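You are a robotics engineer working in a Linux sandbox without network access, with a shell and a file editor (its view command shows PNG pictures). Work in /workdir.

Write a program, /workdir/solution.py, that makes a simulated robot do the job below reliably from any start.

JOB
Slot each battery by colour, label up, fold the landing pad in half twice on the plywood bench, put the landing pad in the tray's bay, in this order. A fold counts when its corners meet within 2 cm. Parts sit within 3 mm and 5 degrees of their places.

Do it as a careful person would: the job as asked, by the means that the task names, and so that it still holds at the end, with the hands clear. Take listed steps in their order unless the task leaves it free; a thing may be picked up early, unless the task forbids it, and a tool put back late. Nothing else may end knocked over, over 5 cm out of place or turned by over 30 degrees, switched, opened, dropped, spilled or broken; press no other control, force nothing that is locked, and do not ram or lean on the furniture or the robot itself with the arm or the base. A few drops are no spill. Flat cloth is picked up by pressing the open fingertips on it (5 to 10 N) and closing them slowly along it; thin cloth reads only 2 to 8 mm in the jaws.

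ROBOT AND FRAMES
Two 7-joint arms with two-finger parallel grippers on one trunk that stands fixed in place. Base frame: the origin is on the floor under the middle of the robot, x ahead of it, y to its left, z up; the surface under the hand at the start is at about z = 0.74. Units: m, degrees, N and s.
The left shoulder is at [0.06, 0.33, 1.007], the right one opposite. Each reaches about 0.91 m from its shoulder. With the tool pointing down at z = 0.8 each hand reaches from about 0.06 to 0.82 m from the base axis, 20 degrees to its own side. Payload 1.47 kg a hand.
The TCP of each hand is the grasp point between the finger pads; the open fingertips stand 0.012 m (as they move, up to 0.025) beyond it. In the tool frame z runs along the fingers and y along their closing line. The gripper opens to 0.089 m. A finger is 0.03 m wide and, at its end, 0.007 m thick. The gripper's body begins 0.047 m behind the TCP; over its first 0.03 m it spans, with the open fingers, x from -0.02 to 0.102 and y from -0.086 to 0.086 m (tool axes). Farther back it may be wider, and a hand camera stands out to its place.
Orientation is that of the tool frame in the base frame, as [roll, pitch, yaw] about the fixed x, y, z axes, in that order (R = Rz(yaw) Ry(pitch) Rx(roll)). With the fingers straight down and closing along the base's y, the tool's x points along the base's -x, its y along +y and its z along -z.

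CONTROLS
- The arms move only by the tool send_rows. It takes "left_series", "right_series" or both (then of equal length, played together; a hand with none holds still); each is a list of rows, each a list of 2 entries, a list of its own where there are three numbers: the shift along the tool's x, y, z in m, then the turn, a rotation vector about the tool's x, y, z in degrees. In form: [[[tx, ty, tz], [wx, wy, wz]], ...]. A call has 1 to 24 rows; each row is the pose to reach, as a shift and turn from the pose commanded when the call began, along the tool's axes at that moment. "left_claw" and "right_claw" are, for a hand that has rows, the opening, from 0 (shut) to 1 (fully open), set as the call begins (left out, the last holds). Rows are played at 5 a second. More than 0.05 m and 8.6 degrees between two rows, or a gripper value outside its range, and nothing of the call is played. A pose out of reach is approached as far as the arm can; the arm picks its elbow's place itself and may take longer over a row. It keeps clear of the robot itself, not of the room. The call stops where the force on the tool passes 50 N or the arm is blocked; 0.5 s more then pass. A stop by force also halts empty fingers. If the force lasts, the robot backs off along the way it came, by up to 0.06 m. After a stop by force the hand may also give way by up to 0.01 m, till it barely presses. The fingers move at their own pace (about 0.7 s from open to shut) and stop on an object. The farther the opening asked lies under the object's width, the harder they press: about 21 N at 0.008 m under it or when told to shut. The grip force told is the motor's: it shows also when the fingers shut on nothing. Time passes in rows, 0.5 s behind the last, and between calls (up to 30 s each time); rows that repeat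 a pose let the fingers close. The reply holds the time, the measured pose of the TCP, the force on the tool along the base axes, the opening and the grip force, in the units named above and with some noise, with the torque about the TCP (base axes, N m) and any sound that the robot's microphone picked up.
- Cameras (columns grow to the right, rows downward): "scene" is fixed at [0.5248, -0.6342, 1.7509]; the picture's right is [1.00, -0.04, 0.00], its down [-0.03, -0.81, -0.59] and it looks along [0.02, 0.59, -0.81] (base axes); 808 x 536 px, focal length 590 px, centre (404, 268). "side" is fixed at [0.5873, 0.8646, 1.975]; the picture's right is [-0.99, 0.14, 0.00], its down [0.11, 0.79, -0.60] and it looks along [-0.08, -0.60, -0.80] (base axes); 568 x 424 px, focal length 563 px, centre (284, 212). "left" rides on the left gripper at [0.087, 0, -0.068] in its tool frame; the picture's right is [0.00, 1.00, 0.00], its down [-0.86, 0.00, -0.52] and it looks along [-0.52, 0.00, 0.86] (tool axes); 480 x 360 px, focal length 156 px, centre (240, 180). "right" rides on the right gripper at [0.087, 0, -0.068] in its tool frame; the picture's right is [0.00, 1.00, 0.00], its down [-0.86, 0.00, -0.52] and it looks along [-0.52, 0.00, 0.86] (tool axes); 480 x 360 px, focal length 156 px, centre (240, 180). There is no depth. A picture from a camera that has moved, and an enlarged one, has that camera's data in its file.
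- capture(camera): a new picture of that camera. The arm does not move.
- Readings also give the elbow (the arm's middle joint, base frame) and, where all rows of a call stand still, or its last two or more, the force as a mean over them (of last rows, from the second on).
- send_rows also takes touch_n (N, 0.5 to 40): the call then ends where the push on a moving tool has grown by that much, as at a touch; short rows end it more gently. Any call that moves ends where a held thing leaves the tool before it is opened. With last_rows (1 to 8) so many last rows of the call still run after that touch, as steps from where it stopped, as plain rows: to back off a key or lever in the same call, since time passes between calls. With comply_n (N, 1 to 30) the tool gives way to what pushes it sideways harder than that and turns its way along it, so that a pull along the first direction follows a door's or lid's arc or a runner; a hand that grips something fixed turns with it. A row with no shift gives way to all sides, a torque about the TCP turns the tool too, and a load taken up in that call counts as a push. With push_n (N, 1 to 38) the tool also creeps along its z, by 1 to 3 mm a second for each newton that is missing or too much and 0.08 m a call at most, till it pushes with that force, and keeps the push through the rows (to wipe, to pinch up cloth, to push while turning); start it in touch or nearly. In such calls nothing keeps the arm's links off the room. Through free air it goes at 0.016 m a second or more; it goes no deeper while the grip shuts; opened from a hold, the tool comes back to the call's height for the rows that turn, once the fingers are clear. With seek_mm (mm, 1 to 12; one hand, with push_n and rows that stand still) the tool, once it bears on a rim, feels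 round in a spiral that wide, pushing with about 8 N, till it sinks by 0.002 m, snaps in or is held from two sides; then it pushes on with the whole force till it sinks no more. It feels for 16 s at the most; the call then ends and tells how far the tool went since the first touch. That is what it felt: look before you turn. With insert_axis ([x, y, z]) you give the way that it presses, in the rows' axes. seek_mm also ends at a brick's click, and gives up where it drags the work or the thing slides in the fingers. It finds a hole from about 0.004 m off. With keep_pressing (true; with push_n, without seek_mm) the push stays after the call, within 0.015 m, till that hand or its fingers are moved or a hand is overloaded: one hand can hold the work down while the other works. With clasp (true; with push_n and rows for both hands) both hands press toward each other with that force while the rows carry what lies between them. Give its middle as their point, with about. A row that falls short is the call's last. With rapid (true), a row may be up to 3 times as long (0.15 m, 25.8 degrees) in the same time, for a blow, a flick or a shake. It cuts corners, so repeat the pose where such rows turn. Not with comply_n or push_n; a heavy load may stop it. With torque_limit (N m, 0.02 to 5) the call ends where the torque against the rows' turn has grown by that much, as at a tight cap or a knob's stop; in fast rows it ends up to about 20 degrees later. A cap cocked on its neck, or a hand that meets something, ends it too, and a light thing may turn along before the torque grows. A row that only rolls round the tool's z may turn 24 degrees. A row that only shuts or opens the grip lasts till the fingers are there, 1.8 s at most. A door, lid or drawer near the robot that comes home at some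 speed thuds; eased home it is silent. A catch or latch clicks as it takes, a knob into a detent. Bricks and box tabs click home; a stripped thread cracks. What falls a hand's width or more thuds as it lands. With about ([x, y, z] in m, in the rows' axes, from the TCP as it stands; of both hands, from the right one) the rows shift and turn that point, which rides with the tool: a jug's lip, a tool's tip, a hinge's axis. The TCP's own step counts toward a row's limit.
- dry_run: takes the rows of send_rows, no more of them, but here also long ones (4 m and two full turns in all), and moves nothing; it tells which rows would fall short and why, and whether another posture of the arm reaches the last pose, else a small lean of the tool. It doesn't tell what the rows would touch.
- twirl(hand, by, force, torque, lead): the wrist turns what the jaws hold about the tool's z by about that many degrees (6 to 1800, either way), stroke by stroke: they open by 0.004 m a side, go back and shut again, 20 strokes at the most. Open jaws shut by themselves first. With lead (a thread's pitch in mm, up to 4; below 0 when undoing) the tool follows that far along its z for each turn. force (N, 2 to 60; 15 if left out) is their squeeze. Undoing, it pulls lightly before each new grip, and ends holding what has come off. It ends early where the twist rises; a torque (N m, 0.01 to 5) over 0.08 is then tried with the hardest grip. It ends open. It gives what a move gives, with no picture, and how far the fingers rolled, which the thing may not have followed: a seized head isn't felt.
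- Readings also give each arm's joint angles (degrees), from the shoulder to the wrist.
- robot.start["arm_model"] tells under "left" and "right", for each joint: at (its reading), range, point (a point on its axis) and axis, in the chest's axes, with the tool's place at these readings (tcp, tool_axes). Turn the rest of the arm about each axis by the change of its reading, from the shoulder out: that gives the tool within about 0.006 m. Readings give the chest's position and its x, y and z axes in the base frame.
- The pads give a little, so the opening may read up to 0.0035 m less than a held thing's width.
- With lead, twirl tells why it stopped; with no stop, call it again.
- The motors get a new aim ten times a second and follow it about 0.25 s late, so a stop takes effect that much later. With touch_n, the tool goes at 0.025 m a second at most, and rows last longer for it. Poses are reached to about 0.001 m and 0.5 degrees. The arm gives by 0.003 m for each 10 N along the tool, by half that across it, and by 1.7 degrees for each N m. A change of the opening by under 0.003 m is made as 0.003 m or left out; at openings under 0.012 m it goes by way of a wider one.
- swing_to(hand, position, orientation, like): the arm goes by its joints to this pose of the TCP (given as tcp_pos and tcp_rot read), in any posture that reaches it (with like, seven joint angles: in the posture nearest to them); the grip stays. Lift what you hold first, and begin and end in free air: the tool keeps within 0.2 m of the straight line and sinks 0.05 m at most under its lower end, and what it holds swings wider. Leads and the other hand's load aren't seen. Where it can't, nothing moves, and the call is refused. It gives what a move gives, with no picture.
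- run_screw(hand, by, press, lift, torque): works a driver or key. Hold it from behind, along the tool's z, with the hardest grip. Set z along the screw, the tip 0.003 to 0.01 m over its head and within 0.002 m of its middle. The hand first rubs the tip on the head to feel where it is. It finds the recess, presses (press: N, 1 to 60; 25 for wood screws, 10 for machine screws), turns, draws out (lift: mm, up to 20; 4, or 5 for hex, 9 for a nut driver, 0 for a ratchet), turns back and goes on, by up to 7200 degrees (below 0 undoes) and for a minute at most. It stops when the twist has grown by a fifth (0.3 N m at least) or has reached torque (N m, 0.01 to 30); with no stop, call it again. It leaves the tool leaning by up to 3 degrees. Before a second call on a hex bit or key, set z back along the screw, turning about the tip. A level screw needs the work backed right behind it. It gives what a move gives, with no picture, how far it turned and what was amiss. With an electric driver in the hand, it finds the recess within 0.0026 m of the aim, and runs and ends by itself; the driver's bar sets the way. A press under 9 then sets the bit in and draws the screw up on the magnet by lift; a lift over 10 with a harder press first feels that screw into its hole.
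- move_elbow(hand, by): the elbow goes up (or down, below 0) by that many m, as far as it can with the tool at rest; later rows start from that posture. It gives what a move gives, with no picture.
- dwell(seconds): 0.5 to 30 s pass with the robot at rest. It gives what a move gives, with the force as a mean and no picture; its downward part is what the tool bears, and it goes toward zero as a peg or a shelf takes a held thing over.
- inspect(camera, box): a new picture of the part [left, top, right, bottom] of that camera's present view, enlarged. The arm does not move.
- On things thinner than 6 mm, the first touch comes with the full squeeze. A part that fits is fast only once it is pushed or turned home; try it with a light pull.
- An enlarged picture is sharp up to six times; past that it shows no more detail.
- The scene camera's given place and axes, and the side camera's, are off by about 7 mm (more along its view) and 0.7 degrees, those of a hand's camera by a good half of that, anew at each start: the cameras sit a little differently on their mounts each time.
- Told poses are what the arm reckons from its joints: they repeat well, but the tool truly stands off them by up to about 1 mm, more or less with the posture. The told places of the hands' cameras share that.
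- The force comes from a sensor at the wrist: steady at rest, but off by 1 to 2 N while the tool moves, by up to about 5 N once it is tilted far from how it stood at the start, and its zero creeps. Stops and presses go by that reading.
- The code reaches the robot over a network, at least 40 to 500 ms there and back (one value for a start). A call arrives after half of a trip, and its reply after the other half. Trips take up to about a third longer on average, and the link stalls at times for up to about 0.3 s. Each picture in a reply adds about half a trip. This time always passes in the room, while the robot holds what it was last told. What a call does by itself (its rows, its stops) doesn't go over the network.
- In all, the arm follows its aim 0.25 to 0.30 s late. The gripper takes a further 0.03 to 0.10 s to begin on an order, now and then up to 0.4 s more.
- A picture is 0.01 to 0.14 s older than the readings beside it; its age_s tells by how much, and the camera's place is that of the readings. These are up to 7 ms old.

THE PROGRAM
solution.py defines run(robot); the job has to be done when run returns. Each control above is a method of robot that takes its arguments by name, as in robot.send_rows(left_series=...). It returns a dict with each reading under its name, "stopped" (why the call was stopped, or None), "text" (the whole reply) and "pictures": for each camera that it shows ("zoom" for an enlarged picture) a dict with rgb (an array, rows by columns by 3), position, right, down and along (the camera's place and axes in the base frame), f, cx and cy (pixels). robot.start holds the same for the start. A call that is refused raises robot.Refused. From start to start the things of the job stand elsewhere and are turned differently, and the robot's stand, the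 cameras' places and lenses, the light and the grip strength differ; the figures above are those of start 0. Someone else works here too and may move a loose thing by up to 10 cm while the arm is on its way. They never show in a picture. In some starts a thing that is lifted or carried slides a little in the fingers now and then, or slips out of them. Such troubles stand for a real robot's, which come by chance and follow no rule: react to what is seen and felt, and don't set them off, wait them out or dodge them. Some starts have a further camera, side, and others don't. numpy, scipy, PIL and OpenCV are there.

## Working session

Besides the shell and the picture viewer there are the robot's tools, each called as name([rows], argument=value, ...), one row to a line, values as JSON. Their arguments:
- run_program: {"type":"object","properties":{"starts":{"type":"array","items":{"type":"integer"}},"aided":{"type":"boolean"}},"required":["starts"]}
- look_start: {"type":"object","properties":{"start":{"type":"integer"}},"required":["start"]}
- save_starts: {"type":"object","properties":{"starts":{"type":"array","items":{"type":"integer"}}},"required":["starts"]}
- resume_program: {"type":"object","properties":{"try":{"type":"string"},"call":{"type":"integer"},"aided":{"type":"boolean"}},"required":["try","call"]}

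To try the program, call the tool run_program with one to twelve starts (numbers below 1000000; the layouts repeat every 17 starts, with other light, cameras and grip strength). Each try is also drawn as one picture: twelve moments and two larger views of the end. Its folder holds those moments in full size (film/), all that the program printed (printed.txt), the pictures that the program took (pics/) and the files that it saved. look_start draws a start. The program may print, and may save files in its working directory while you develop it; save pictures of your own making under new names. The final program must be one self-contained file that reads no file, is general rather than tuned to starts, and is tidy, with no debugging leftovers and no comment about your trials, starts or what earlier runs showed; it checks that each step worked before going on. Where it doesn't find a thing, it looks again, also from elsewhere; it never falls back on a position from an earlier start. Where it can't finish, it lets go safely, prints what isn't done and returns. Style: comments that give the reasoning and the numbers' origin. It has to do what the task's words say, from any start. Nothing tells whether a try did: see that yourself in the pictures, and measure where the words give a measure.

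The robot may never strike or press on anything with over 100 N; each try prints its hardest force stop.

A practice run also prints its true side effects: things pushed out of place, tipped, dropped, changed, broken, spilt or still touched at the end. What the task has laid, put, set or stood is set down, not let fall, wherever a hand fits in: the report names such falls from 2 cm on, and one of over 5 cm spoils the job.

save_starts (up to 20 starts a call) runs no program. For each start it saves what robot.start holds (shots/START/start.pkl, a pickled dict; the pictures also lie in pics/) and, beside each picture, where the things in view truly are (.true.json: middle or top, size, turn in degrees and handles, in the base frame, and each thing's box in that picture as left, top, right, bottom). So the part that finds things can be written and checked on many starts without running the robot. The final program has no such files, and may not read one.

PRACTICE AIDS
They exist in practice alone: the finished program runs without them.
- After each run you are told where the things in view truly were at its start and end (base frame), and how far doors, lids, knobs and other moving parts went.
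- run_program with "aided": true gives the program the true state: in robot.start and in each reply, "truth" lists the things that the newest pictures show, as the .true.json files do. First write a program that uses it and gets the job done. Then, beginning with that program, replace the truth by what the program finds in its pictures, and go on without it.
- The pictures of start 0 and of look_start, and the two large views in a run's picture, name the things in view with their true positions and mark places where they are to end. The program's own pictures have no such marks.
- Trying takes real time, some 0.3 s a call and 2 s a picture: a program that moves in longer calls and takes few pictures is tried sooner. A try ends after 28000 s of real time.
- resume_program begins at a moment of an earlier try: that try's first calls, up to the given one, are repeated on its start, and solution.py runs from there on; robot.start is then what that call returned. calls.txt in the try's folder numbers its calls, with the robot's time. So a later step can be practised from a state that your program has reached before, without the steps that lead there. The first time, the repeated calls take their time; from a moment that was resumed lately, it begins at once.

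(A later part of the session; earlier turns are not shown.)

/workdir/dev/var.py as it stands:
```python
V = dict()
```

View /tmp/a.png

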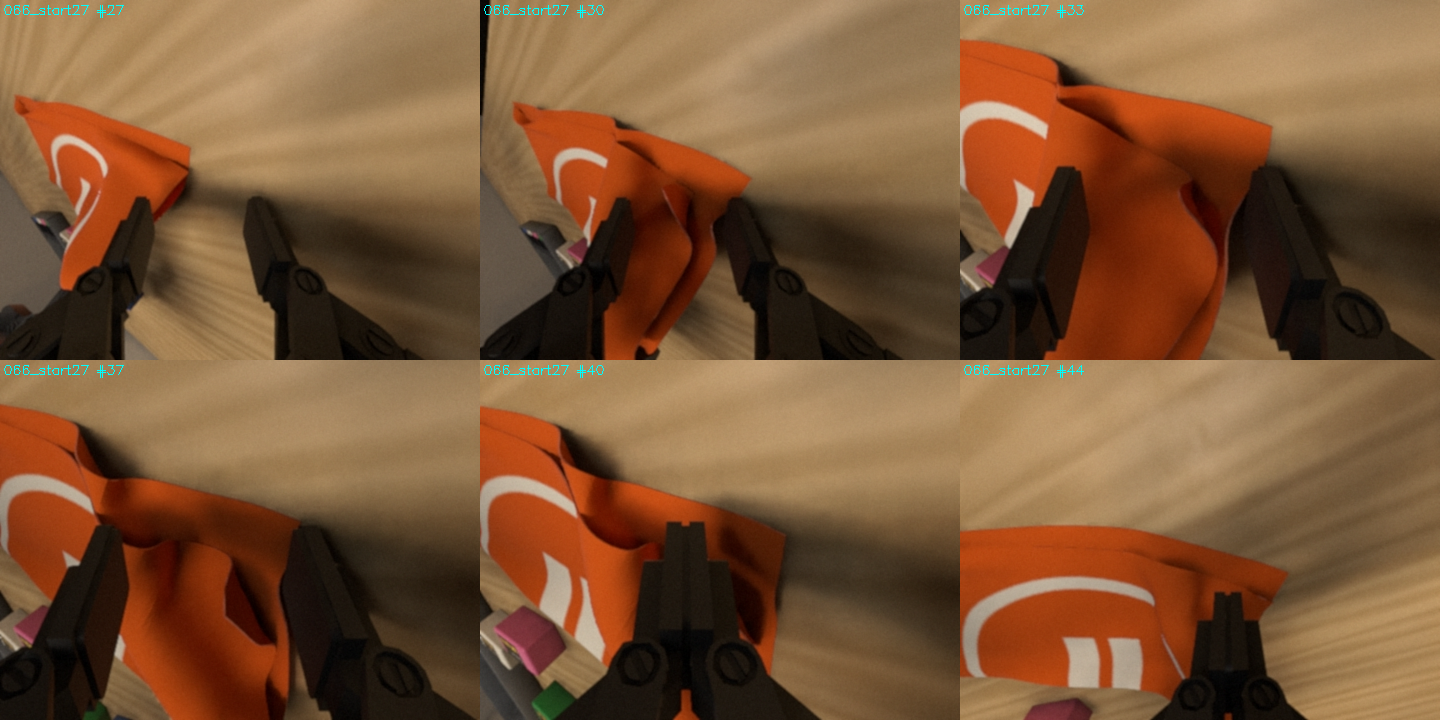

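```bash
cd /workdir && ls src dev && wc -l src/*.py && cat build.sh && cat dev/v.sh && cat src/e_pad.py
```

```text
dev:
a1.py
a2.py
a3.py
a4.py
a5.py
b1.py
b2.py
b3.py
base.py
e1.py
e2.py
e3.py
e4.py
e5.py
e6.py
e7.py
e_pad_onehand.txt
e_pad_v2.txt
k.py
last.py
lay.py
mk.py
mont.py
ov.py
p0.py
pl.sh
ps.sh
show.py
trace.py
util.py
v.sh
v0.py
var.py
wrap.py
x1.py
x2.py
x3.py
x4.py
y0.py
y1.py
y2.py
y3.py
y4.py
y5.py
y6.py
y7.py
y8.py
y8d.py
y9.py
z1.py
z2.py
z3.py
z4.py
z5.py
zs.sh
zz.sh

src:
a_head.py
b_vision.py
c_arms.py
d_packs.py
e_pad.py
f_main.py
   41 src/a_head.py
  230 src/b_vision.py
  178 src/c_arms.py
  294 src/d_packs.py
  491 src/e_pad.py
   12 src/f_main.py
 1246 total
#!/bin/bash
# build.sh final | dev [extra.py...]
cd /workdir
if [ "$1" = final ]; then cat src/*.py > solution.py; else shift; cat src/*.py "$@" dev/wrap.py dev/trace.py > solution.py; fi
cd /tmp && python -c "import sys; sys.path.insert(0,'/workdir'); import solution"
#!/bin/bash
cd /workdir; echo "V = dict($2)" > dev/var.py; ./build.sh dev dev/y0.py dev/k.py $(for f in ${1//,/ }; do echo dev/$f.py; done) dev/var.py
# ---------------------------------------------------------------- the landing pad

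Outline = namedtuple("Outline", "points middle size turn area")

PAD = 0.33
PINCH = 0.04            # opening for a pinch; wider ones bunch the cloth and jam in the jaws
ONE_PLY = 0.0008        # empty jaws read 0, and about 2 mm for each ply
ON_CLOTH = BENCH + 0.11  # a hand at this height is well clear of the lying pad
# Places of the left camera, 0.38 m over the bench, from which to see the pad's near edge.
PAD_SURVEY = [(0.68, 0.2), (0.6, 0.3), (0.7, 0.38), (0.68, 0.02), (0.5, 0.15)]
# The hanging pad is drawn away from the robot as it touches down (x, z of the hands), so that
# its hem trails flat and isn't folded under; then the hands come back over the lying part.
HANG = (-0.03, 1.12)
DRAPE = [(-0.01, 1.09), (0.11, 1.035), (0.29, 0.855), (0.23, 0.875), (0.18, 0.87)]
SKEW = -30


def unit(heading):
    return np.array([np.cos(np.radians(heading)), np.sin(np.radians(heading))])


def frame(turn):
    """Rows: the directions ahead and to the left, turned by some degrees."""
    return np.array([unit(turn), unit(turn + 90)])


def turn_of(left, right):
    """By how much the line between two points is turned from the base's y axis."""
    return np.degrees(np.arctan2(*(left - right)[::-1])) - 90


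def outline_in(view, floor=BENCH):
    """The largest orange patch, laid on a floor; None if there is none."""
    rgb, points = view.plan(np.array([0, 0, floor + 0.001, 0, 0]), (0.2, 1.0), (-0.8, 0.7), 0.0015)
    # The chroma of plywood is about (0.2, -0.35), that of the pad (0.9, -1.2).
    c = chroma(rgb)
    orange = (c[..., 0] > 0.52) & (c[..., 1] < -0.55) & (rgb[..., 0] > 60)
    white = (c[..., 1] > -0.16) & (rgb[..., 2] > 135)
    # No white print is over 45 mm from orange; growing the mask bridges its blurred border.
    mask = np.uint8(orange | white & (cv2.dilate(np.uint8(orange), np.ones((61, 61))) > 0))
    parts = cv2.connectedComponents(cv2.dilate(mask, np.ones((7, 7))))[1] * mask
    counts = np.bincount(parts.ravel(), minlength=2)[1:]
    if counts.max() < 200:
        return None
    points = points[parts == 1 + counts.argmax()][:, :2]
    hull = cv2.convexHull(points.astype(np.float32))
    middle, _, angle = cv2.minAreaRect(hull)
    turn = wrapped(angle, 90)
    return Outline(points, np.array(middle), np.ptp(points @ frame(turn).T, axis=0), turn,
                   cv2.contourArea(hull))


def corner(outline, heading):
    return outline.points[np.argmax(outline.points @ unit(heading))]


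def corner_near(arms, hand, expected, heading):
    """A corner of the pad, in an enlarged picture; None if it isn't about where expected."""
    outline = outline_in(arms.look(hand, np.r_[expected, BENCH], 0.05))
    if outline is not None:
        near = outline.points[np.abs(outline.points - expected).max(axis=1) < 0.045]
        if len(near):
            seen = corner(outline._replace(points=near), heading)
            if np.linalg.norm(seen - expected) < 0.025:
                return seen
    return None


def has_shape(outline, size):
    """A full rectangle of this size. Corners 2 cm apart would widen it by 1 cm or more."""
    return (np.abs(np.sort(outline.size) - np.sort(size)).max() < 0.025
            and outline.area > 0.85 * np.prod(outline.size))


def look_down(arms, hand, near, yaw, floor=BENCH):
    """The folded pad's outline, seen from straight above; searched for if it isn't near."""
    for spot in [near] + [np.subtract(place, (0.08, 0)) for place in PAD_SURVEY]:
        for _ in range(3):
            # The camera sees 40 degrees toward the fingers but only 18 the other way.
            place = np.r_[np.minimum(spot - 0.06 * unit(yaw), (0.76, 1)), BENCH + 0.33]
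            arms.travel(hand, within_reach(hand, camera_at(place, yaw)), ON_CLOTH,
                        opening=FULL_OPENING)
            outline = outline_in(arms.look(hand), floor)
            if outline is None:
                break
            if np.linalg.norm(outline.middle - spot) < 0.04:
                return outline
            spot = outline.middle
    raise Unfinished("I can't find the landing pad")


def press(arms, poses, width, force, rows=3):
    """Set the opening while the fingertips keep pressing on the cloth, at the poses' places."""
    paths = {}
    for hand, pose in poses.items():
        rise = tips_at(width) - tips_at(arms.width(hand))
        paths[hand] = [at_height(pose, arms.aims[hand][2] + rise)] * rows
    arms.play(paths, dict.fromkeys(poses, width), push_n=force)
    for hand in poses:
        arms.aims[hand][2] = arms.pose(hand)[2]


def tips_at(opening):
    """The fingers swing on links, so their tips go farther from the TCP as they close."""
    return np.interp(opening, (0.03, 0.06, FULL_OPENING), (TIP, 0.021, 0.013))


def pinch(arms, poses, opening, sweep=(0.0, 0.0), floor=BENCH, wad=0.0065):
    """Press the open fingertips on the cloth with 7 N and close them slowly.

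    Meanwhile the hands shift by sweep: half the opening keeps one finger where it is. There is no
    step between 14 mm and shut, because the jaws reach narrow openings by way of wider ones.
    """
    arms.go({hand: [at_height(pose, floor + tips_at(opening) + 0.005)]
             for hand, pose in poses.items()}, step=0.02, openings=dict.fromkeys(poses, opening))
    for width in np.r_[np.linspace(opening, 0.014, 1 + int(np.ceil((opening - 0.014) / 0.012))), 0]:
        shift = np.r_[np.multiply(sweep, 1 - width / opening), np.zeros(4)]
        ends = {hand: pose + shift for hand, pose in poses.items()}
        press(arms, ends, width, 7, rows=3 if width in (opening, 0) else 1)
    # Jaws that stop on a wad hold only the plies in it. Eased and shut again, they flatten it.
    for _ in range(3):
        jammed = {hand: pose for hand, pose in ends.items() if arms.width(hand) > wad}
        if jammed:
            press(arms, jammed, 0.014, 3, rows=2)
            press(arms, jammed, 0, 3)


def tipped(xy, z, yaw, tilt=(0.0, 0.0)):
    """The pose that has the middle between the fingertips at this place."""
    pose = hand_pose(xy, z, yaw, tilt)
    pose[:3] -= attitude(pose).apply([0, 0, TIP])
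    return pose


def load_share(arms, hand, inward):
    """Which fingertip bears the push, from the wrist's torque: -1 the outer, 1 the inner one."""
    force, torque = (np.array(arms.reply[hand + name]) for name in ("_ft_force", "_wrist_torque"))
    inward = np.r_[inward, 0]
    lever = -(np.cross([0, 0, 1], inward) @ torque + TIP * force @ inward) / max(force[2], 3)
    return np.clip(lever / (arms.width(hand) / 2 + 0.0035), -1, 1)


def scoop(arms, edges, heading, yaws, opening, floor=BENCH):
    """Pinch all the layers at points of an edge, from which the cloth lies toward a heading.

    The inner finger pins the layers while the outer one pushes their edges along the floor till
    they rise in a fold. Both must bear on something, so the hand leans till they share the load.
    """
    inward, drops = unit(heading), dict.fromkeys(edges, 0.0018)

    def poses(width, z=floor):
        return {hand: tipped(edge + (opening - OUT1 - width / 2) * inward, z, yaws[hand],
                             leaning(np.degrees(drops[hand] / (max(width, 0.014) + 0.007)), heading))
                for hand, edge in edges.items()}

    arms.go({hand: [pose] for hand, pose in poses(opening, floor + 0.025).items()},
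            openings=dict.fromkeys(edges, opening))
    arms.go({hand: [pose] for hand, pose in poses(opening, floor + 0.005).items()}, step=0.02)
    for width in np.r_[opening, opening, np.linspace(opening, 0.014, 7)]:
        press(arms, poses(width), width, 10, rows=2)
        for hand in edges:
            drops[hand] += 0.0006 * load_share(arms, hand, inward)
    # With little push, cloth that still lies flat between the jaws slides away under them.
    shut = poses(0.004)
    for _ in range(4):
        press(arms, shut, 0, 3)
        shut = {hand: pose for hand, pose in shut.items() if arms.width(hand) > 0.0075}
        if not shut:
            break
        press(arms, shut, 0.014, 3, rows=2)


def pat(arms, hand, xy, yaw, floor=BENCH):
    """Press the cloth flat at one place. Its plies rub, so it mostly stays down."""
    pose = leaned(hand, hand_pose(xy, floor + TIP, yaw))
    arms.travel(hand, at_height(pose, pose[2] + 0.035), pose[2] + 0.06, opening=0)
    arms.move(hand, pose, step=0.006, touch_n=3)
    arms.move(hand, at_height(pose, pose[2] + 0.06), step=0.02)


def leaned(hand, pose):
    """The pose, leaned about the fingertips just as far as the arm needs to reach it."""
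    heading = np.degrees(np.arctan2(*(pose[:2] - SHOULDER[hand])[::-1]))
    for lean in range(0, 40, 2):
        result = np.r_[pose[:4], leaning(lean, heading)]
        result[:3] += (0, 0, -TIP) - attitude(result).apply([0, 0, TIP])
        if overreach(hand, result) < 0:
            break
    return result


def abreast(left, right, z):
    """Both hands over two points, jaws closing across the line between them, cameras leftward."""
    turn = turn_of(left, right)
    return {"left": hand_pose(left, z, 270 + turn), "right": hand_pose(right, z, turn - 90)}


def follow(arms, stations, step=0.025, **options):
    return arms.go({hand: [poses[hand] for poses in stations] for hand in SIDE}, step, **options)


def grips_at(corners, ahead, inward, z):
    """Both hands' poses, ahead of two corners (one distance for each hand) and inward of them."""
    x, y = frame(turn_of(*corners))
    return abreast(corners[0] + ahead[0] * x - inward * y, corners[1] + ahead[1] * x + inward * y, z)


def near_corners(arms):
    """The left and the right end of the spread pad's edge toward the robot."""
    for place in PAD_SURVEY:
        arms.travel("left", camera_at(np.r_[place, BENCH + 0.38], 180), 1.0, opening=FULL_OPENING)
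        outline = outline_in(arms.look("left"))
        if outline is not None:
            corners = corner(outline, 135), corner(outline, -135)
            if abs(np.linalg.norm(np.subtract(*corners)) - PAD) < 0.025:
                return corners
    raise Unfinished("I can't make out the landing pad's corners")


def draw_nearer(arms, corners):
    """Slide the pad toward the right arm by its right corner, along its diagonal to keep it flat."""
    heading = turn_of(*corners) - 135
    pose = hand_pose(corners[1] - 0.03 * unit(heading), BENCH + TIP + 0.004, 180)
    arms.travel("left", pose, ON_CLOTH, opening=0)
    arms.play({"left": [pose] * 3}, push_n=5)
    arms.aims["left"][2] = arms.pose("left")[2]
    arms.move("left", arms.aims["left"] + np.r_[0.1 * unit(heading), np.zeros(4)], step=0.01,
              push_n=5)
    arms.move("left", at_height(arms.pose("left"), ON_CLOTH))


def both_hold(arms):
    return min(arms.width(hand) for hand in SIDE) > ONE_PLY


def release(arms, hands, opening=0.035):
    """Let go of cloth that lies just under the fingertips, and lift the hands off it."""
    arms.play({hand: [arms.aims[hand]] * 3 for hand in hands}, dict.fromkeys(hands, opening))
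    arms.go({hand: [at_height(arms.aims[hand], ON_CLOTH)] for hand in hands}, step=0.02)


def take_near_corners(arms):
    """Pinch both near corners and lift them a little. Returns how far apart the hands are."""
    for _ in range(6):
        corners = near_corners(arms)
        if overreach("right", hand_pose(corners[1], BENCH + TIP, 0)) > -0.02:
            draw_nearer(arms, corners)
            continue
        follow(arms, [grips_at(corners, (0, 0), 0, z) for z in (0.9, 0.83)], 0.04,
               openings=dict.fromkeys(SIDE, PINCH))
        turn = turn_of(*corners)
        corners = [corner_near(arms, hand, expected, turn + 135 * SIDE[hand])
                   for hand, expected in zip(SIDE, corners)]
        if not any(seen is None for seen in corners):
            # The outer finger stands on the bench and scoops the edge up; the fingers' sides
            # are flush with the pad's sides.
            poses = grips_at(corners, (0.015, 0.015), IN1, 0.8)
            follow(arms, [poses])
            pinch(arms, poses, PINCH)
            follow(arms, [poses], 0.02)
            if both_hold(arms):
                return np.linalg.norm(poses["left"][:2] - poses["right"][:2])
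            follow(arms, [grips_at(corners, (0.015, 0.015), IN1, BENCH + 0.03)], 0.01)
            release(arms, SIDE)
        arms.park("right")
    raise Unfinished("I can't pick up the landing pad")


def drape(arms, station):
    """Hang the held cloth up and lay its lower half on the bench. Returns each camera's outline."""
    follow(arms, [station(*HANG)], 0.035)
    arms.robot.dwell(seconds=1)
    follow(arms, [station(*place) for place in DRAPE])
    outlines = [outline_in(arms.look(hand)) for hand in SIDE]
    if None in outlines or not both_hold(arms):
        raise Unfinished("the landing pad slipped")
    return outlines


def stations_from(hem, turn, span):
    """Both hands' poses, as a function of how far they are ahead of a hem and how high."""
    x, y = frame(turn)

    def station(ahead, z):
        poses = abreast(hem + ahead * x + span / 2 * y, hem + ahead * x - span / 2 * y, z)
        return {hand: leaned(hand, pose) for hand, pose in poses.items()}
    return station


def lies_straight(corners):
    """A corner that is turned under or pleated shortens the hem or sets it askew."""
    return (abs(np.linalg.norm(np.subtract(*corners)) - PAD) < 0.01
            and abs(turn_of(*corners) - SKEW) < 3.5)


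def fold_toward_robot(arms, hem):
    """The first fold. Returns the middle of the strip that it makes.

    The pad is hung up by its near corners, which also lets a turned-over corner fall open, draped
    on the bench with its lower hem's middle at hem, and the held corners are laid on the other two.
    """
    for tries_left in (3, 2, 1, 0):
        span = take_near_corners(arms)
        outlines = drape(arms, stations_from(hem, SKEW, span))
        # The held part is in the air and seems wider than it is; 150 degrees picks the lying corners.
        corners = [corner(outline, SKEW + 150 * SIDE[hand]) for hand, outline in zip(SIDE, outlines)]
        if lies_straight(corners) or not tries_left:
            break
        # A corner's own weight may not open an old crease, but the whole pad's does. So spread
        # it with the lower hem toward the robot, and take it by that hem the next time.
        station = stations_from(np.array([hem[0], 0.18]), 0, span)
        follow(arms, [station(*place) for place in [HANG] + DRAPE[:3] + [(0.33, 0.785)]])
        release(arms, SIDE)
        arms.park("right")
    inward = (np.linalg.norm(np.subtract(*corners)) - span) / 2 - 0.003
    # The pinched hem stands up in the jaws, and falls out ahead of them as they open.
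    ahead = np.array(LAND1)
    follow(arms, [grips_at(corners, ahead + 0.03, inward, 0.82),
                  grips_at(corners, ahead, inward, 0.79)])
    follow(arms, [grips_at(corners, ahead, inward, BENCH + TIP + 0.017)], 0.006)
    release(arms, SIDE)
    return np.mean(corners, axis=0) + PAD / 4 * unit(turn_of(*corners))


def hem_place(arms):
    """Where to lay the first fold: on the bench, yet near enough for the second one."""
    arms.travel("right", camera_at(np.array([0.42, -0.1, BENCH + 0.33]), -90), HOVER)
    rgb, points = arms.look("right").plan(np.array([0, 0, BENCH, 0, 0]), (0.12, 0.42), (-0.28, -0.04),
                                          0.004)
    arms.park("right")
    # Floor and stand are less than half as bright as plywood.
    profile = np.nanmedian(rgb[..., 1], axis=1)
    edge = points[np.flatnonzero(profile < 0.65 * np.nanmedian(profile[-25:])).max(initial=0), 0, 0]
    return np.array([edge + 0.04 + PAD / 2 * frame(SKEW)[1, 0], 0.1])


def astride(hem_corner, turn, z, span=0.135):
    """Both hands at the strip's right end, jaws closing along it, cameras outward.

    They lean by 3 degrees, which brings the finger on the bench as low as the lower layer
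    although the other finger stands on two layers.
    """
    x, y = frame(turn)
    first, tilt = hem_corner + 0.014 * x + 0.015 * y, leaning(3, turn + 90)
    return {"left": hand_pose(first, z, turn, tilt),
            "right": hand_pose(first + span * x, z, turn - 180, tilt)}


def shifted(poses, shift, z):
    return {hand: hand_pose(pose[:2] + shift, z, pose[3], pose[4:]) for hand, pose in poses.items()}


def left_behind(arms, hand, outward, floor=BENCH):
    """Whether a layer still lies on the floor beyond the jaws, which have drawn back from it."""
    outline = outline_in(arms.look(hand, arms.aims[hand], 0.08), floor)
    return outline is None or ((outline.points - arms.aims[hand][:2]) @ outward).max() > 0.02


def take_right_end(arms, near):
    """Pinch both corners of the strip's right end and lift them a little. Returns its turn."""
    for _ in range(4):
        arms.travel("right", hand_pose(near + 0.22 * unit(SKEW - 30), 0.9, SKEW - 180), ON_CLOTH)
        strip = look_down(arms, "left", near, SKEW)
        near, turn = strip.middle, SKEW + wrapped(strip.turn - SKEW, 90)
        if not has_shape(strip, (PAD / 2, PAD + 0.015)):
            raise Unfinished("the landing pad doesn't lie as it should after the first fold")
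        corners = [corner(strip, turn - 135), corner(strip, turn - 45)]
        follow(arms, [astride(corners[0], turn, 0.9), astride(corners[0], turn, 0.83)], 0.04,
               openings=dict.fromkeys(SIDE, PINCH))
        corners = [corner_near(arms, hand, expected, turn - 90 - 45 * SIDE[hand])
                   for hand, expected in zip(SIDE, corners)]
        if not any(seen is None for seen in corners):
            break
    else:
        raise Unfinished("I can't make out the folded landing pad's corners")
    turn = turn_of(*corners) - 90
    x, y = frame(turn)
    span = max(np.linalg.norm(np.subtract(*corners)) - 0.014 - IN2, 0.13)
    edges = {"left": corners[0] + IN2 * x, "right": corners[0] + (IN2 + span) * x}
    yaws = {"left": turn, "right": turn - 180}
    scoop(arms, edges, turn + 90, yaws, W2)
    follow(arms, [{hand: hand_pose(edges[hand] + 0.05 * y, 0.815, yaws[hand]) for hand in SIDE}], 0.015)
    if not both_hold(arms) or left_behind(arms, "left", -y):
        raise Unfinished("I can't get hold of both layers of the landing pad")
    return turn


def fold_to_right(arms, near):
    """The second fold, made like the first but along the strip. Returns the middle of the pad."""
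    turn = take_right_end(arms, near)
    poses, (x, y) = dict(arms.aims), frame(turn)

    def station(left, z):
        raised = shifted(poses, (left - 0.045) * y + np.interp(left, (-0.01, 0.11), (SWAY, 0)) * x, z)
        return {hand: pose if overreach(hand, pose) < 0 else leaned(hand, pose)
                for hand, pose in raised.items()}

    follow(arms, [station(0.1, 0.95)], 0.035)
    target = corner(drape(arms, station)[0], turn - 120)
    shift = target + (IN2 + LAND2[0]) * x + LAND2[1] * y - poses["left"][:2]
    follow(arms, [shifted(poses, shift + 0.03 * y, 0.82), shifted(poses, shift, 0.79)])
    follow(arms, [shifted(poses, shift, BENCH + TIP + 0.017)], 0.006)
    release(arms, SIDE)
    arms.park("left")
    return target + PAD / 4 * (x + y)


def take_spine(arms, near, floor):
    """Pinch the middle of the second crease. Returns the pad's outline before the pinch.

    The inner finger pins the pad while the outer one sweeps all the layers up against it.
    """
    hand, opening = "right", W3
    for attempt in range(6):
        outline = look_down(arms, hand, near, -180, floor)
        near, (x, y) = outline.middle, frame(outline.turn)
        if attempt == 0 and not has_shape(outline, (PAD / 2, PAD / 2)):
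            raise Unfinished("the landing pad doesn't lie as it should after the second fold")
        along = near @ x + (-0.007, 0.008, -0.02)[attempt % 3]

        def grip(seen):
            edge = (seen.points[np.abs(seen.points @ x - along) < 0.015] @ y).max(initial=-1)
            return hand_pose(along * x + (edge + OUT2 - opening / 2) * y, floor + 0.08,
                             outline.turn - 180)

        arms.travel(hand, grip(outline), ON_CLOTH, opening=opening)
        close = outline_in(arms.look(hand, np.r_[grip(outline)[:2] + 0.03 * x, floor], 0.07), floor)
        if close is None or np.linalg.norm(
                corner(close, outline.turn + 45) - corner(outline, outline.turn + 45)) > 0.02:
            continue
        pose = grip(close)
        arms.move(hand, at_height(pose, floor + 0.06))
        pinch(arms, {hand: pose}, opening, -y * opening / 2, floor, 0.0085)
        low = arms.aims[hand]
        arms.move(hand, low + np.r_[-0.005 * y, 0.035, np.zeros(3)], step=0.015)
        if arms.width(hand) > ONE_PLY:
            return outline
        # Opening toward the edge strokes the cloth flat again.
        low = at_height(low, floor + TIP + 0.006)
        arms.move(hand, low, step=0.015)
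        arms.move(hand, low + np.r_[opening * y, np.zeros(4)], step=0.01, opening=0.03)
    raise Unfinished("I can't get hold of all the landing pad's layers")


def lay_in_bay(arms, tray, near, floor=BENCH):
    """Carry the pad by its spine, and draw it into the bay so that it trails flat."""
    pad = take_spine(arms, near, floor)
    x, y = frame(tray.pose[3])
    start = arms.aims["right"]
    hanging = PAD / 2 - (W3 - OUT2)
    touch = BAY_FLOOR + TIP + hanging
    # High enough to clear the slotted packs, whose tops are 49 mm over the bench, by 35 mm.
    high = BENCH + 0.049 + 0.035 + TIP + hanging + 0.01
    yaw = tray.pose[3] - 180
    end = point_on(tray.pose, BAY_X)[:2] + (start[:2] - pad.middle) @ unit(pad.turn) * x
    end += (PAD / 4 - W3 / 2) * y

    def station(to_go, z):
        return leaned("right", hand_pose(end - to_go * y, z, yaw))

    arms.move("right", hand_pose(start[:2] - 0.6 * hanging * unit(pad.turn + 90), high, yaw),
              step=0.02)
    arms.move("right", station(0.17, high), step=0.03)
    arms.move("right", station(0.17, touch + 0.025), station(0.1, touch - 0.015),
              station(0.02, 0.8), station(0, 0.782), step=0.02)
    release(arms, ["right"])


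def lies_in_bay(tray, outline):
    x, y = ((outline.points - tray.pose[:2]) @ frame(tray.pose[3]).T).T
    return np.abs(x - BAY_X).max() < BAY[0] / 2 and np.abs(y).max() < BAY[1] / 2


def stow_pad(arms, tray, near):
    floor = BENCH
    for _ in range(3):
        tray = refind_tray(arms, tray)
        lay_in_bay(arms, tray, near, floor)
        tray = refind_tray(arms, tray)
        pad = look_down(arms, "right", point_on(tray.pose, BAY_X)[:2], -180, BAY_FLOOR)
        if lies_in_bay(tray, pad):
            x, y = frame(pad.turn)
            pat(arms, "right", corner(pad, pad.turn - 135) + 0.012 * (x + y), -180, BAY_FLOOR)
            return tray
        near = pad.middle
    raise Unfinished("the landing pad isn't in the bay")


IN1, SWAY, IN2, W2, OUT1 = 0.05, 0.0, 0.013, 0.041, 0.005
LAND1, LAND2, OUT2, W3 = (0.036, 0.029), (-0.004, 0.023), 0.007, 0.065
BAY_X, BAY = 0.208, (0.264, 0.302)
```

```bash
cd /workdir && cat src/f_main.py && cat dev/y0.py && cat dev/a1.py && cat dev/z1.py dev/z2.py && cat dev/ps.sh dev/pl.sh
```

```text
def run(robot):
    arms = Arms(robot)
    try:
        arms.swing("left", hand_pose((0.36, 0.45), 1.0, 90))
        tray = slot_packs(arms, find_tray(arms))
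        near = fold_to_right(arms, fold_toward_robot(arms, hem_place(arms)))
        stow_pad(arms, tray, near)
        arms.park("right")
    except Unfinished as trouble:
        print("Not done:", trouble)
TRACE = []
def padlog(arms, tag, cam='scene'):
    if 'truth' not in PROXY.start: return
    arms.robot.capture(camera=cam)
    t = true('landing')
    if t is None: log('@@', tag, 'none'); return
    C = np.array(t['own_corners'])
    turn = 0 if C[2, 1] < -0.2 and C[2, 0] > 0.5 else SKEW
    r = lambda v: (1000 * np.r_[frame(turn) @ v[:2], v[2]]).round().astype(int).tolist()
    D = lambda a, b: round(1000 * np.linalg.norm(C[a] - C[b]))
    if D(2, 3) > 100: log('@@', tag, 'C1-C2', r(C[1] - C[2]), 'C0-C3', r(C[0] - C[3]), 'C3-C2', r(C[3] - C[2]), 'C2', (C[2] * 1000).round().astype(int).tolist(), 'pairs', D(1, 2), D(0, 3), 'open', t['lies_open'])
    else: log('@@', tag, *[f'C{k} {r(C[k] - C[2])}' for k in (1, 0, 3)], 'C2', (C[2] * 1000).round().astype(int).tolist(), 'MAX', max(D(a, b) for a in range(4) for b in range(4)), 'open', t['lies_open'], 'top', t['top_z'])
    return C
def _after(name):
    f = globals()[name]
    def w(arms, *a, **k):
        if name == 'pat': padlog(arms, 'before_pat')
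        r = f(arms, *a, **k); padlog(arms, name); return r
    globals()[name] = w
for _n in 'draw_nearer drape fold_toward_robot take_right_end fold_to_right take_spine pat'.split(): _after(_n)
_pinch = pinch
def pinch(arms, poses, *a, **k):
    _pinch(arms, poses, *a, **k); log('   width', *[arms.width(h) for h in poses])
_has = has_shape
def has_shape(o, size):
    r = _has(o, size); log('   shape', o.middle, o.size, round(o.turn, 1), round(o.area / np.prod(o.size), 3), r); return r
_lb = left_behind
def left_behind(arms, hand, *a):
    r = _lb(arms, hand, *a); log('   width left_behind', r, arms.width(hand)); return r
_hp = hem_place
def hem_place(arms):
    r = _hp(arms); log('@@ hem', r); return r
def layout():
    c = [t for t in PROXY.start['truth'] if t['name'].startswith('landing')][0]['centre'][:2]
    table = [[0.728,0.26],[0.607,0.151],[0.62,0.303],[0.607,0.132],[0.671,0.148],[0.617,0.171],[0.719,0.181],[0.699,0.296],[0.683,0.241],[0.697,0.206],[0.682,0.2],[0.626,0.127],[0.735,0.343],[0.696,0.274],[0.6,0.225],[0.697,0.306],[0.601,0.171]]
    return int(np.argmin(np.linalg.norm(np.array(table) - c, axis=1)))
def pad_only(robot):
    globals().update(V)
    arms, start, tray = quick(robot)
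    near = fold_to_right(arms, fold_toward_robot(arms, hem_place(arms)))
    stow_pad(arms, tray, near)
    arms.park('right')
_ls = lies_straight
def lies_straight(c):
    if 'truth' not in PROXY.start: return _ls(c)
    C = np.array(true('landing')['own_corners'])
    log('   corners', round(1000 * np.linalg.norm(c[0] - c[1])), round(turn_of(*c), 1), 'err', (1000 * (c[0] - C[3, :2])).round(), (1000 * (c[1] - C[2, :2])).round(), 'z', C[3, 2], C[2, 2]); return _ls(c)
def quick(robot):
    arms, start = resumed(robot)
    arms.swing("left", hand_pose((0.36, 0.45), 1.0, 90)); arms.swing("right", hand_pose((0.36, -0.35), 1.0, -90))
    t = true('grey')['centre']
    return arms, start, Tray(np.array([t[0] - 0.164, t[1], FOAM, 0, 0]), None)
def corners_now(arms, cam='left'):
    arms.robot.capture(camera=cam); return np.array(true('landing')['own_corners'])
def rel(arms, tag, turn=SKEW, cam='left', ref=2):
    C = corners_now(arms, cam)
    r = lambda v: (1000 * np.r_[frame(turn) @ v[:2], v[2]]).round().astype(int).tolist()
    log('@@', tag, *[f'C{k} {r(C[k] - C[ref])}' for k in (2, 1, 0, 3) if k != ref], 'hand', r(arms.pose('left')[:3] - C[ref]), 'ref', (C[ref] * 1000).round().astype(int).tolist(), 'open', true('landing')['lies_open'],
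        'max', round(1000 * max(np.linalg.norm(a - b) for a in C for b in C)))
    return C
def joints(arms, tag):
    log('@@ J', tag, *[(np.round(arms.reply[h + '_joint angles']).astype(int).tolist(), ((arms.pose(h) - arms.aims[h]) * [1e3, 1e3, 1e3, 1, 1, 1]).round().astype(int).tolist()) for h in SIDE], arms.reply['stopped'])
_scoop = scoop
def scoop(arms, edges, *a, **k):
    _scoop(arms, edges, *a, **k); log('   width', *[arms.width(h) for h in edges]); jaws(arms, list(edges)[0])
def jaws(arms, hand='left', r=0.04):
    p = arms.pose(hand)
    arms.look(hand, p[:3] + attitude(p).apply([0.015, 0, 0.018]), r)
W2, OUT1, RT, RZ, RW, IRON = 0.04, 0.005, 25, 0.014, 0.028, 0.008
LA = (-0.004, 0.03); IN2 = 0.05; DOIRON = False
def tipped(xy, z_tips, yaw, tilt):
    pose = hand_pose(xy, 0, yaw, tilt)
    pose[:3] = np.r_[xy, z_tips] - attitude(pose).apply([0, 0, TIP])
    return pose
def astride_l(hem_corner, turn, along, z, span=0.135):
    x, y = frame(turn)
    first, tilt = hem_corner + IN2 * x + along * y, leaning(3, turn - 90)
    return {"left": hand_pose(first, z, turn, tilt), "right": hand_pose(first + (span + 0.014 - IN2) * x, z, turn - 180, tilt)}
def take_left_end(arms, near):
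    arms.travel("right", hand_pose(near + 0.22 * unit(SKEW - 30), 0.9, SKEW - 180), ON_CLOTH)
    strip = look_down(arms, "left", near, SKEW)
    near, turn = strip.middle, SKEW + wrapped(strip.turn - SKEW, 90)
    corners = [corner(strip, turn + 135), corner(strip, turn + 45)]
    poses = astride_l(corners[0], turn, -0.015, 0.83)
    arms.move("left", poses["left"], opening=W2)
    arms.move("right", at_height(poses["right"], 0.86), poses["right"], opening=W2)
    corners = [corner_near(arms, hand, expected, turn + 90 + 45 * SIDE[hand]) for hand, expected in zip(SIDE, corners)]
    turn = turn_of(*corners) - 90
    poses = astride_l(corners[0], turn, OUT1 - W2 / 2, 0.79, np.linalg.norm(np.subtract(*corners)) - 0.028)
    y = unit(turn + 90)
    follow(arms, [poses])
    pinch(arms, poses, W2)
    follow(arms, [shifted(poses, -0.02 * y, 0.815)], 0.015)
    jaws(arms)
    padlog(arms, 'taken')
    return strip._replace(turn=SKEW + wrapped(strip.turn - SKEW, 90))
def jaws(arms, hand='left'):
    p = arms.pose(hand)
    arms.look(hand, p[:3] + attitude(p).apply([0.015, 0, 0.018]), 0.04)
def direct(arms, near):
    strip = take_left_end(arms, near)
    x, y = frame(strip.turn)
    poses, target = dict(arms.aims), corner(strip, strip.turn - 135)
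    def station(to_go, z, lean=0):
        shift = target + (IN2 + LA[0]) * x + (LA[1] + to_go) * y - poses["left"][:2]
        return {h: tipped(p[:2] + shift, BENCH + z, p[3], leaning(lean, strip.turn + 90)) for h, p in poses.items()}
    way = (poses["left"][:2] - station(0, 0)["left"][:2]) @ y
    follow(arms, [station(way - 0.025, 0.09), station(way / 2, 0.11)])
    seen = corner_near(arms, "left", target, strip.turn - 135)
    target = target if seen is None else seen
    follow(arms, [station(0.05, 0.08, RT / 2), station(0, 0.03, RT)])
    follow(arms, [station(0, RZ, RT)], 0.008)
    jaws(arms); padlog(arms, 'landed')
    up = RW / 2 * np.sin(np.radians(RT))
    follow(arms, [station(0, RZ + up / 2, RT), station(0, RZ + up, RT), station(0, RZ + up, RT)], openings=dict.fromkeys(SIDE, RW))
    jaws(arms)
    follow(arms, [station(-0.03, RZ + up + 0.02, RT), station(-0.04, 0.07, 0)], 0.012)
    padlog(arms, 'released')
    arms.travel("right", hand_pose(target + 0.3 * x, 0.9, SKEW - 180), ON_CLOTH)
    side_view(arms, target + 0.015 * y)
    if not DOIRON: return target + PAD / 4 * (x + y)
    pose = hand_pose(target + 0.014 * x + 0.06 * y, BENCH + TIP + IRON, strip.turn)
    arms.travel('left', at_height(pose, 0.8), 0.82, opening=0); arms.move('left', pose, step=0.01)
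    arms.move('left', pose + np.r_[-0.09 * y, np.zeros(4)], step=0.008)
    padlog(arms, 'ironed')
    side_view(arms, target + 0.015 * y)
    return target + PAD / 4 * (x + y)
def side_view(arms, xy, hand='left', r=0.035):
    d, n = frame(SKEW)
    arms.travel(hand, hand_pose(xy - 0.02 * d, 0.80, SKEW, leaning(32, SKEW)), 0.82, opening=FULL_OPENING)
    arms.look(hand, np.r_[xy, 0.748], r)
def DEV(robot):
    globals().update(V)
    arms, start = resumed(robot)
    C = corners_now(arms)
    direct(arms, C[:, :2].mean(axis=0) + PAD / 4 * unit(SKEW))
DEV = pad_only
def DEV(robot):
    globals().update(V)
    arms, start, tray = quick(robot)
    near = fold_to_right(arms, fold_toward_robot(arms, hem_place(arms)))
    arms.travel('right', hand_pose(near + 0.25 * unit(SKEW), 0.9, -180), ON_CLOTH)
    c = corners_now(arms)[:, :2].mean(axis=0)
    arms.travel('left', hand_pose(c + 0.02 * unit(SKEW + 45), 0.83, SKEW, leaning(20, SKEW)), 0.88, opening=FULL_OPENING)
    arms.look('left', np.r_[c + 0.03 * unit(SKEW + 45), 0.748], 0.06)
#!/bin/bash
# compact pad summary
W=400 /workdir/dev/pl.sh $1 '@@ (fold|take_r|drape C1-C2 \[-?[0-9]{1,2},|before_pat|pat|stow|draw|bay)|   width|   corners|Unfinished:|STOP[^:]*: the (arm|held)|Error' | sed -E 's/ C3-C2 \[[^]]*\]//; s/ C2 \[[^]]*\]//; s/ open [0-9.]+//; s/@@ //; s/fold_toward_robot/F1/; s/take_right_end/T/; s/fold_to_right/F2/; s/   width left_behind False [0-9.]+//; s/   width/w/; s/0\.00/./g; s/C1-C2/R/; s/C0-C3/L/; s/ pairs.*//; s/   corners ([0-9]+ [-0-9.]+).*/hem \1/' | cut -c1-150 | awk '/^==/{printf "\n%s ",$2; next} NF{printf "| %s ", $0}'; echo
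#!/bin/bash
# pl.sh run [pattern]
for d in $(ls -d /workdir/runs/$1_start* | sort -t t -k 3 -n); do echo "== ${d##*/}"; grep -E "${2:-^\{|@@|   corner|   shape|   width|Unfinished:|STOP[^:]*: the (arm|held)|Error}" $d/log.txt | grep -vE '@@ (flat|before2)' | sed -E "s/ c \[[^]]*\]//; s/, /,/g; s/'//g" | cut -c1-${W:-170}; done
```

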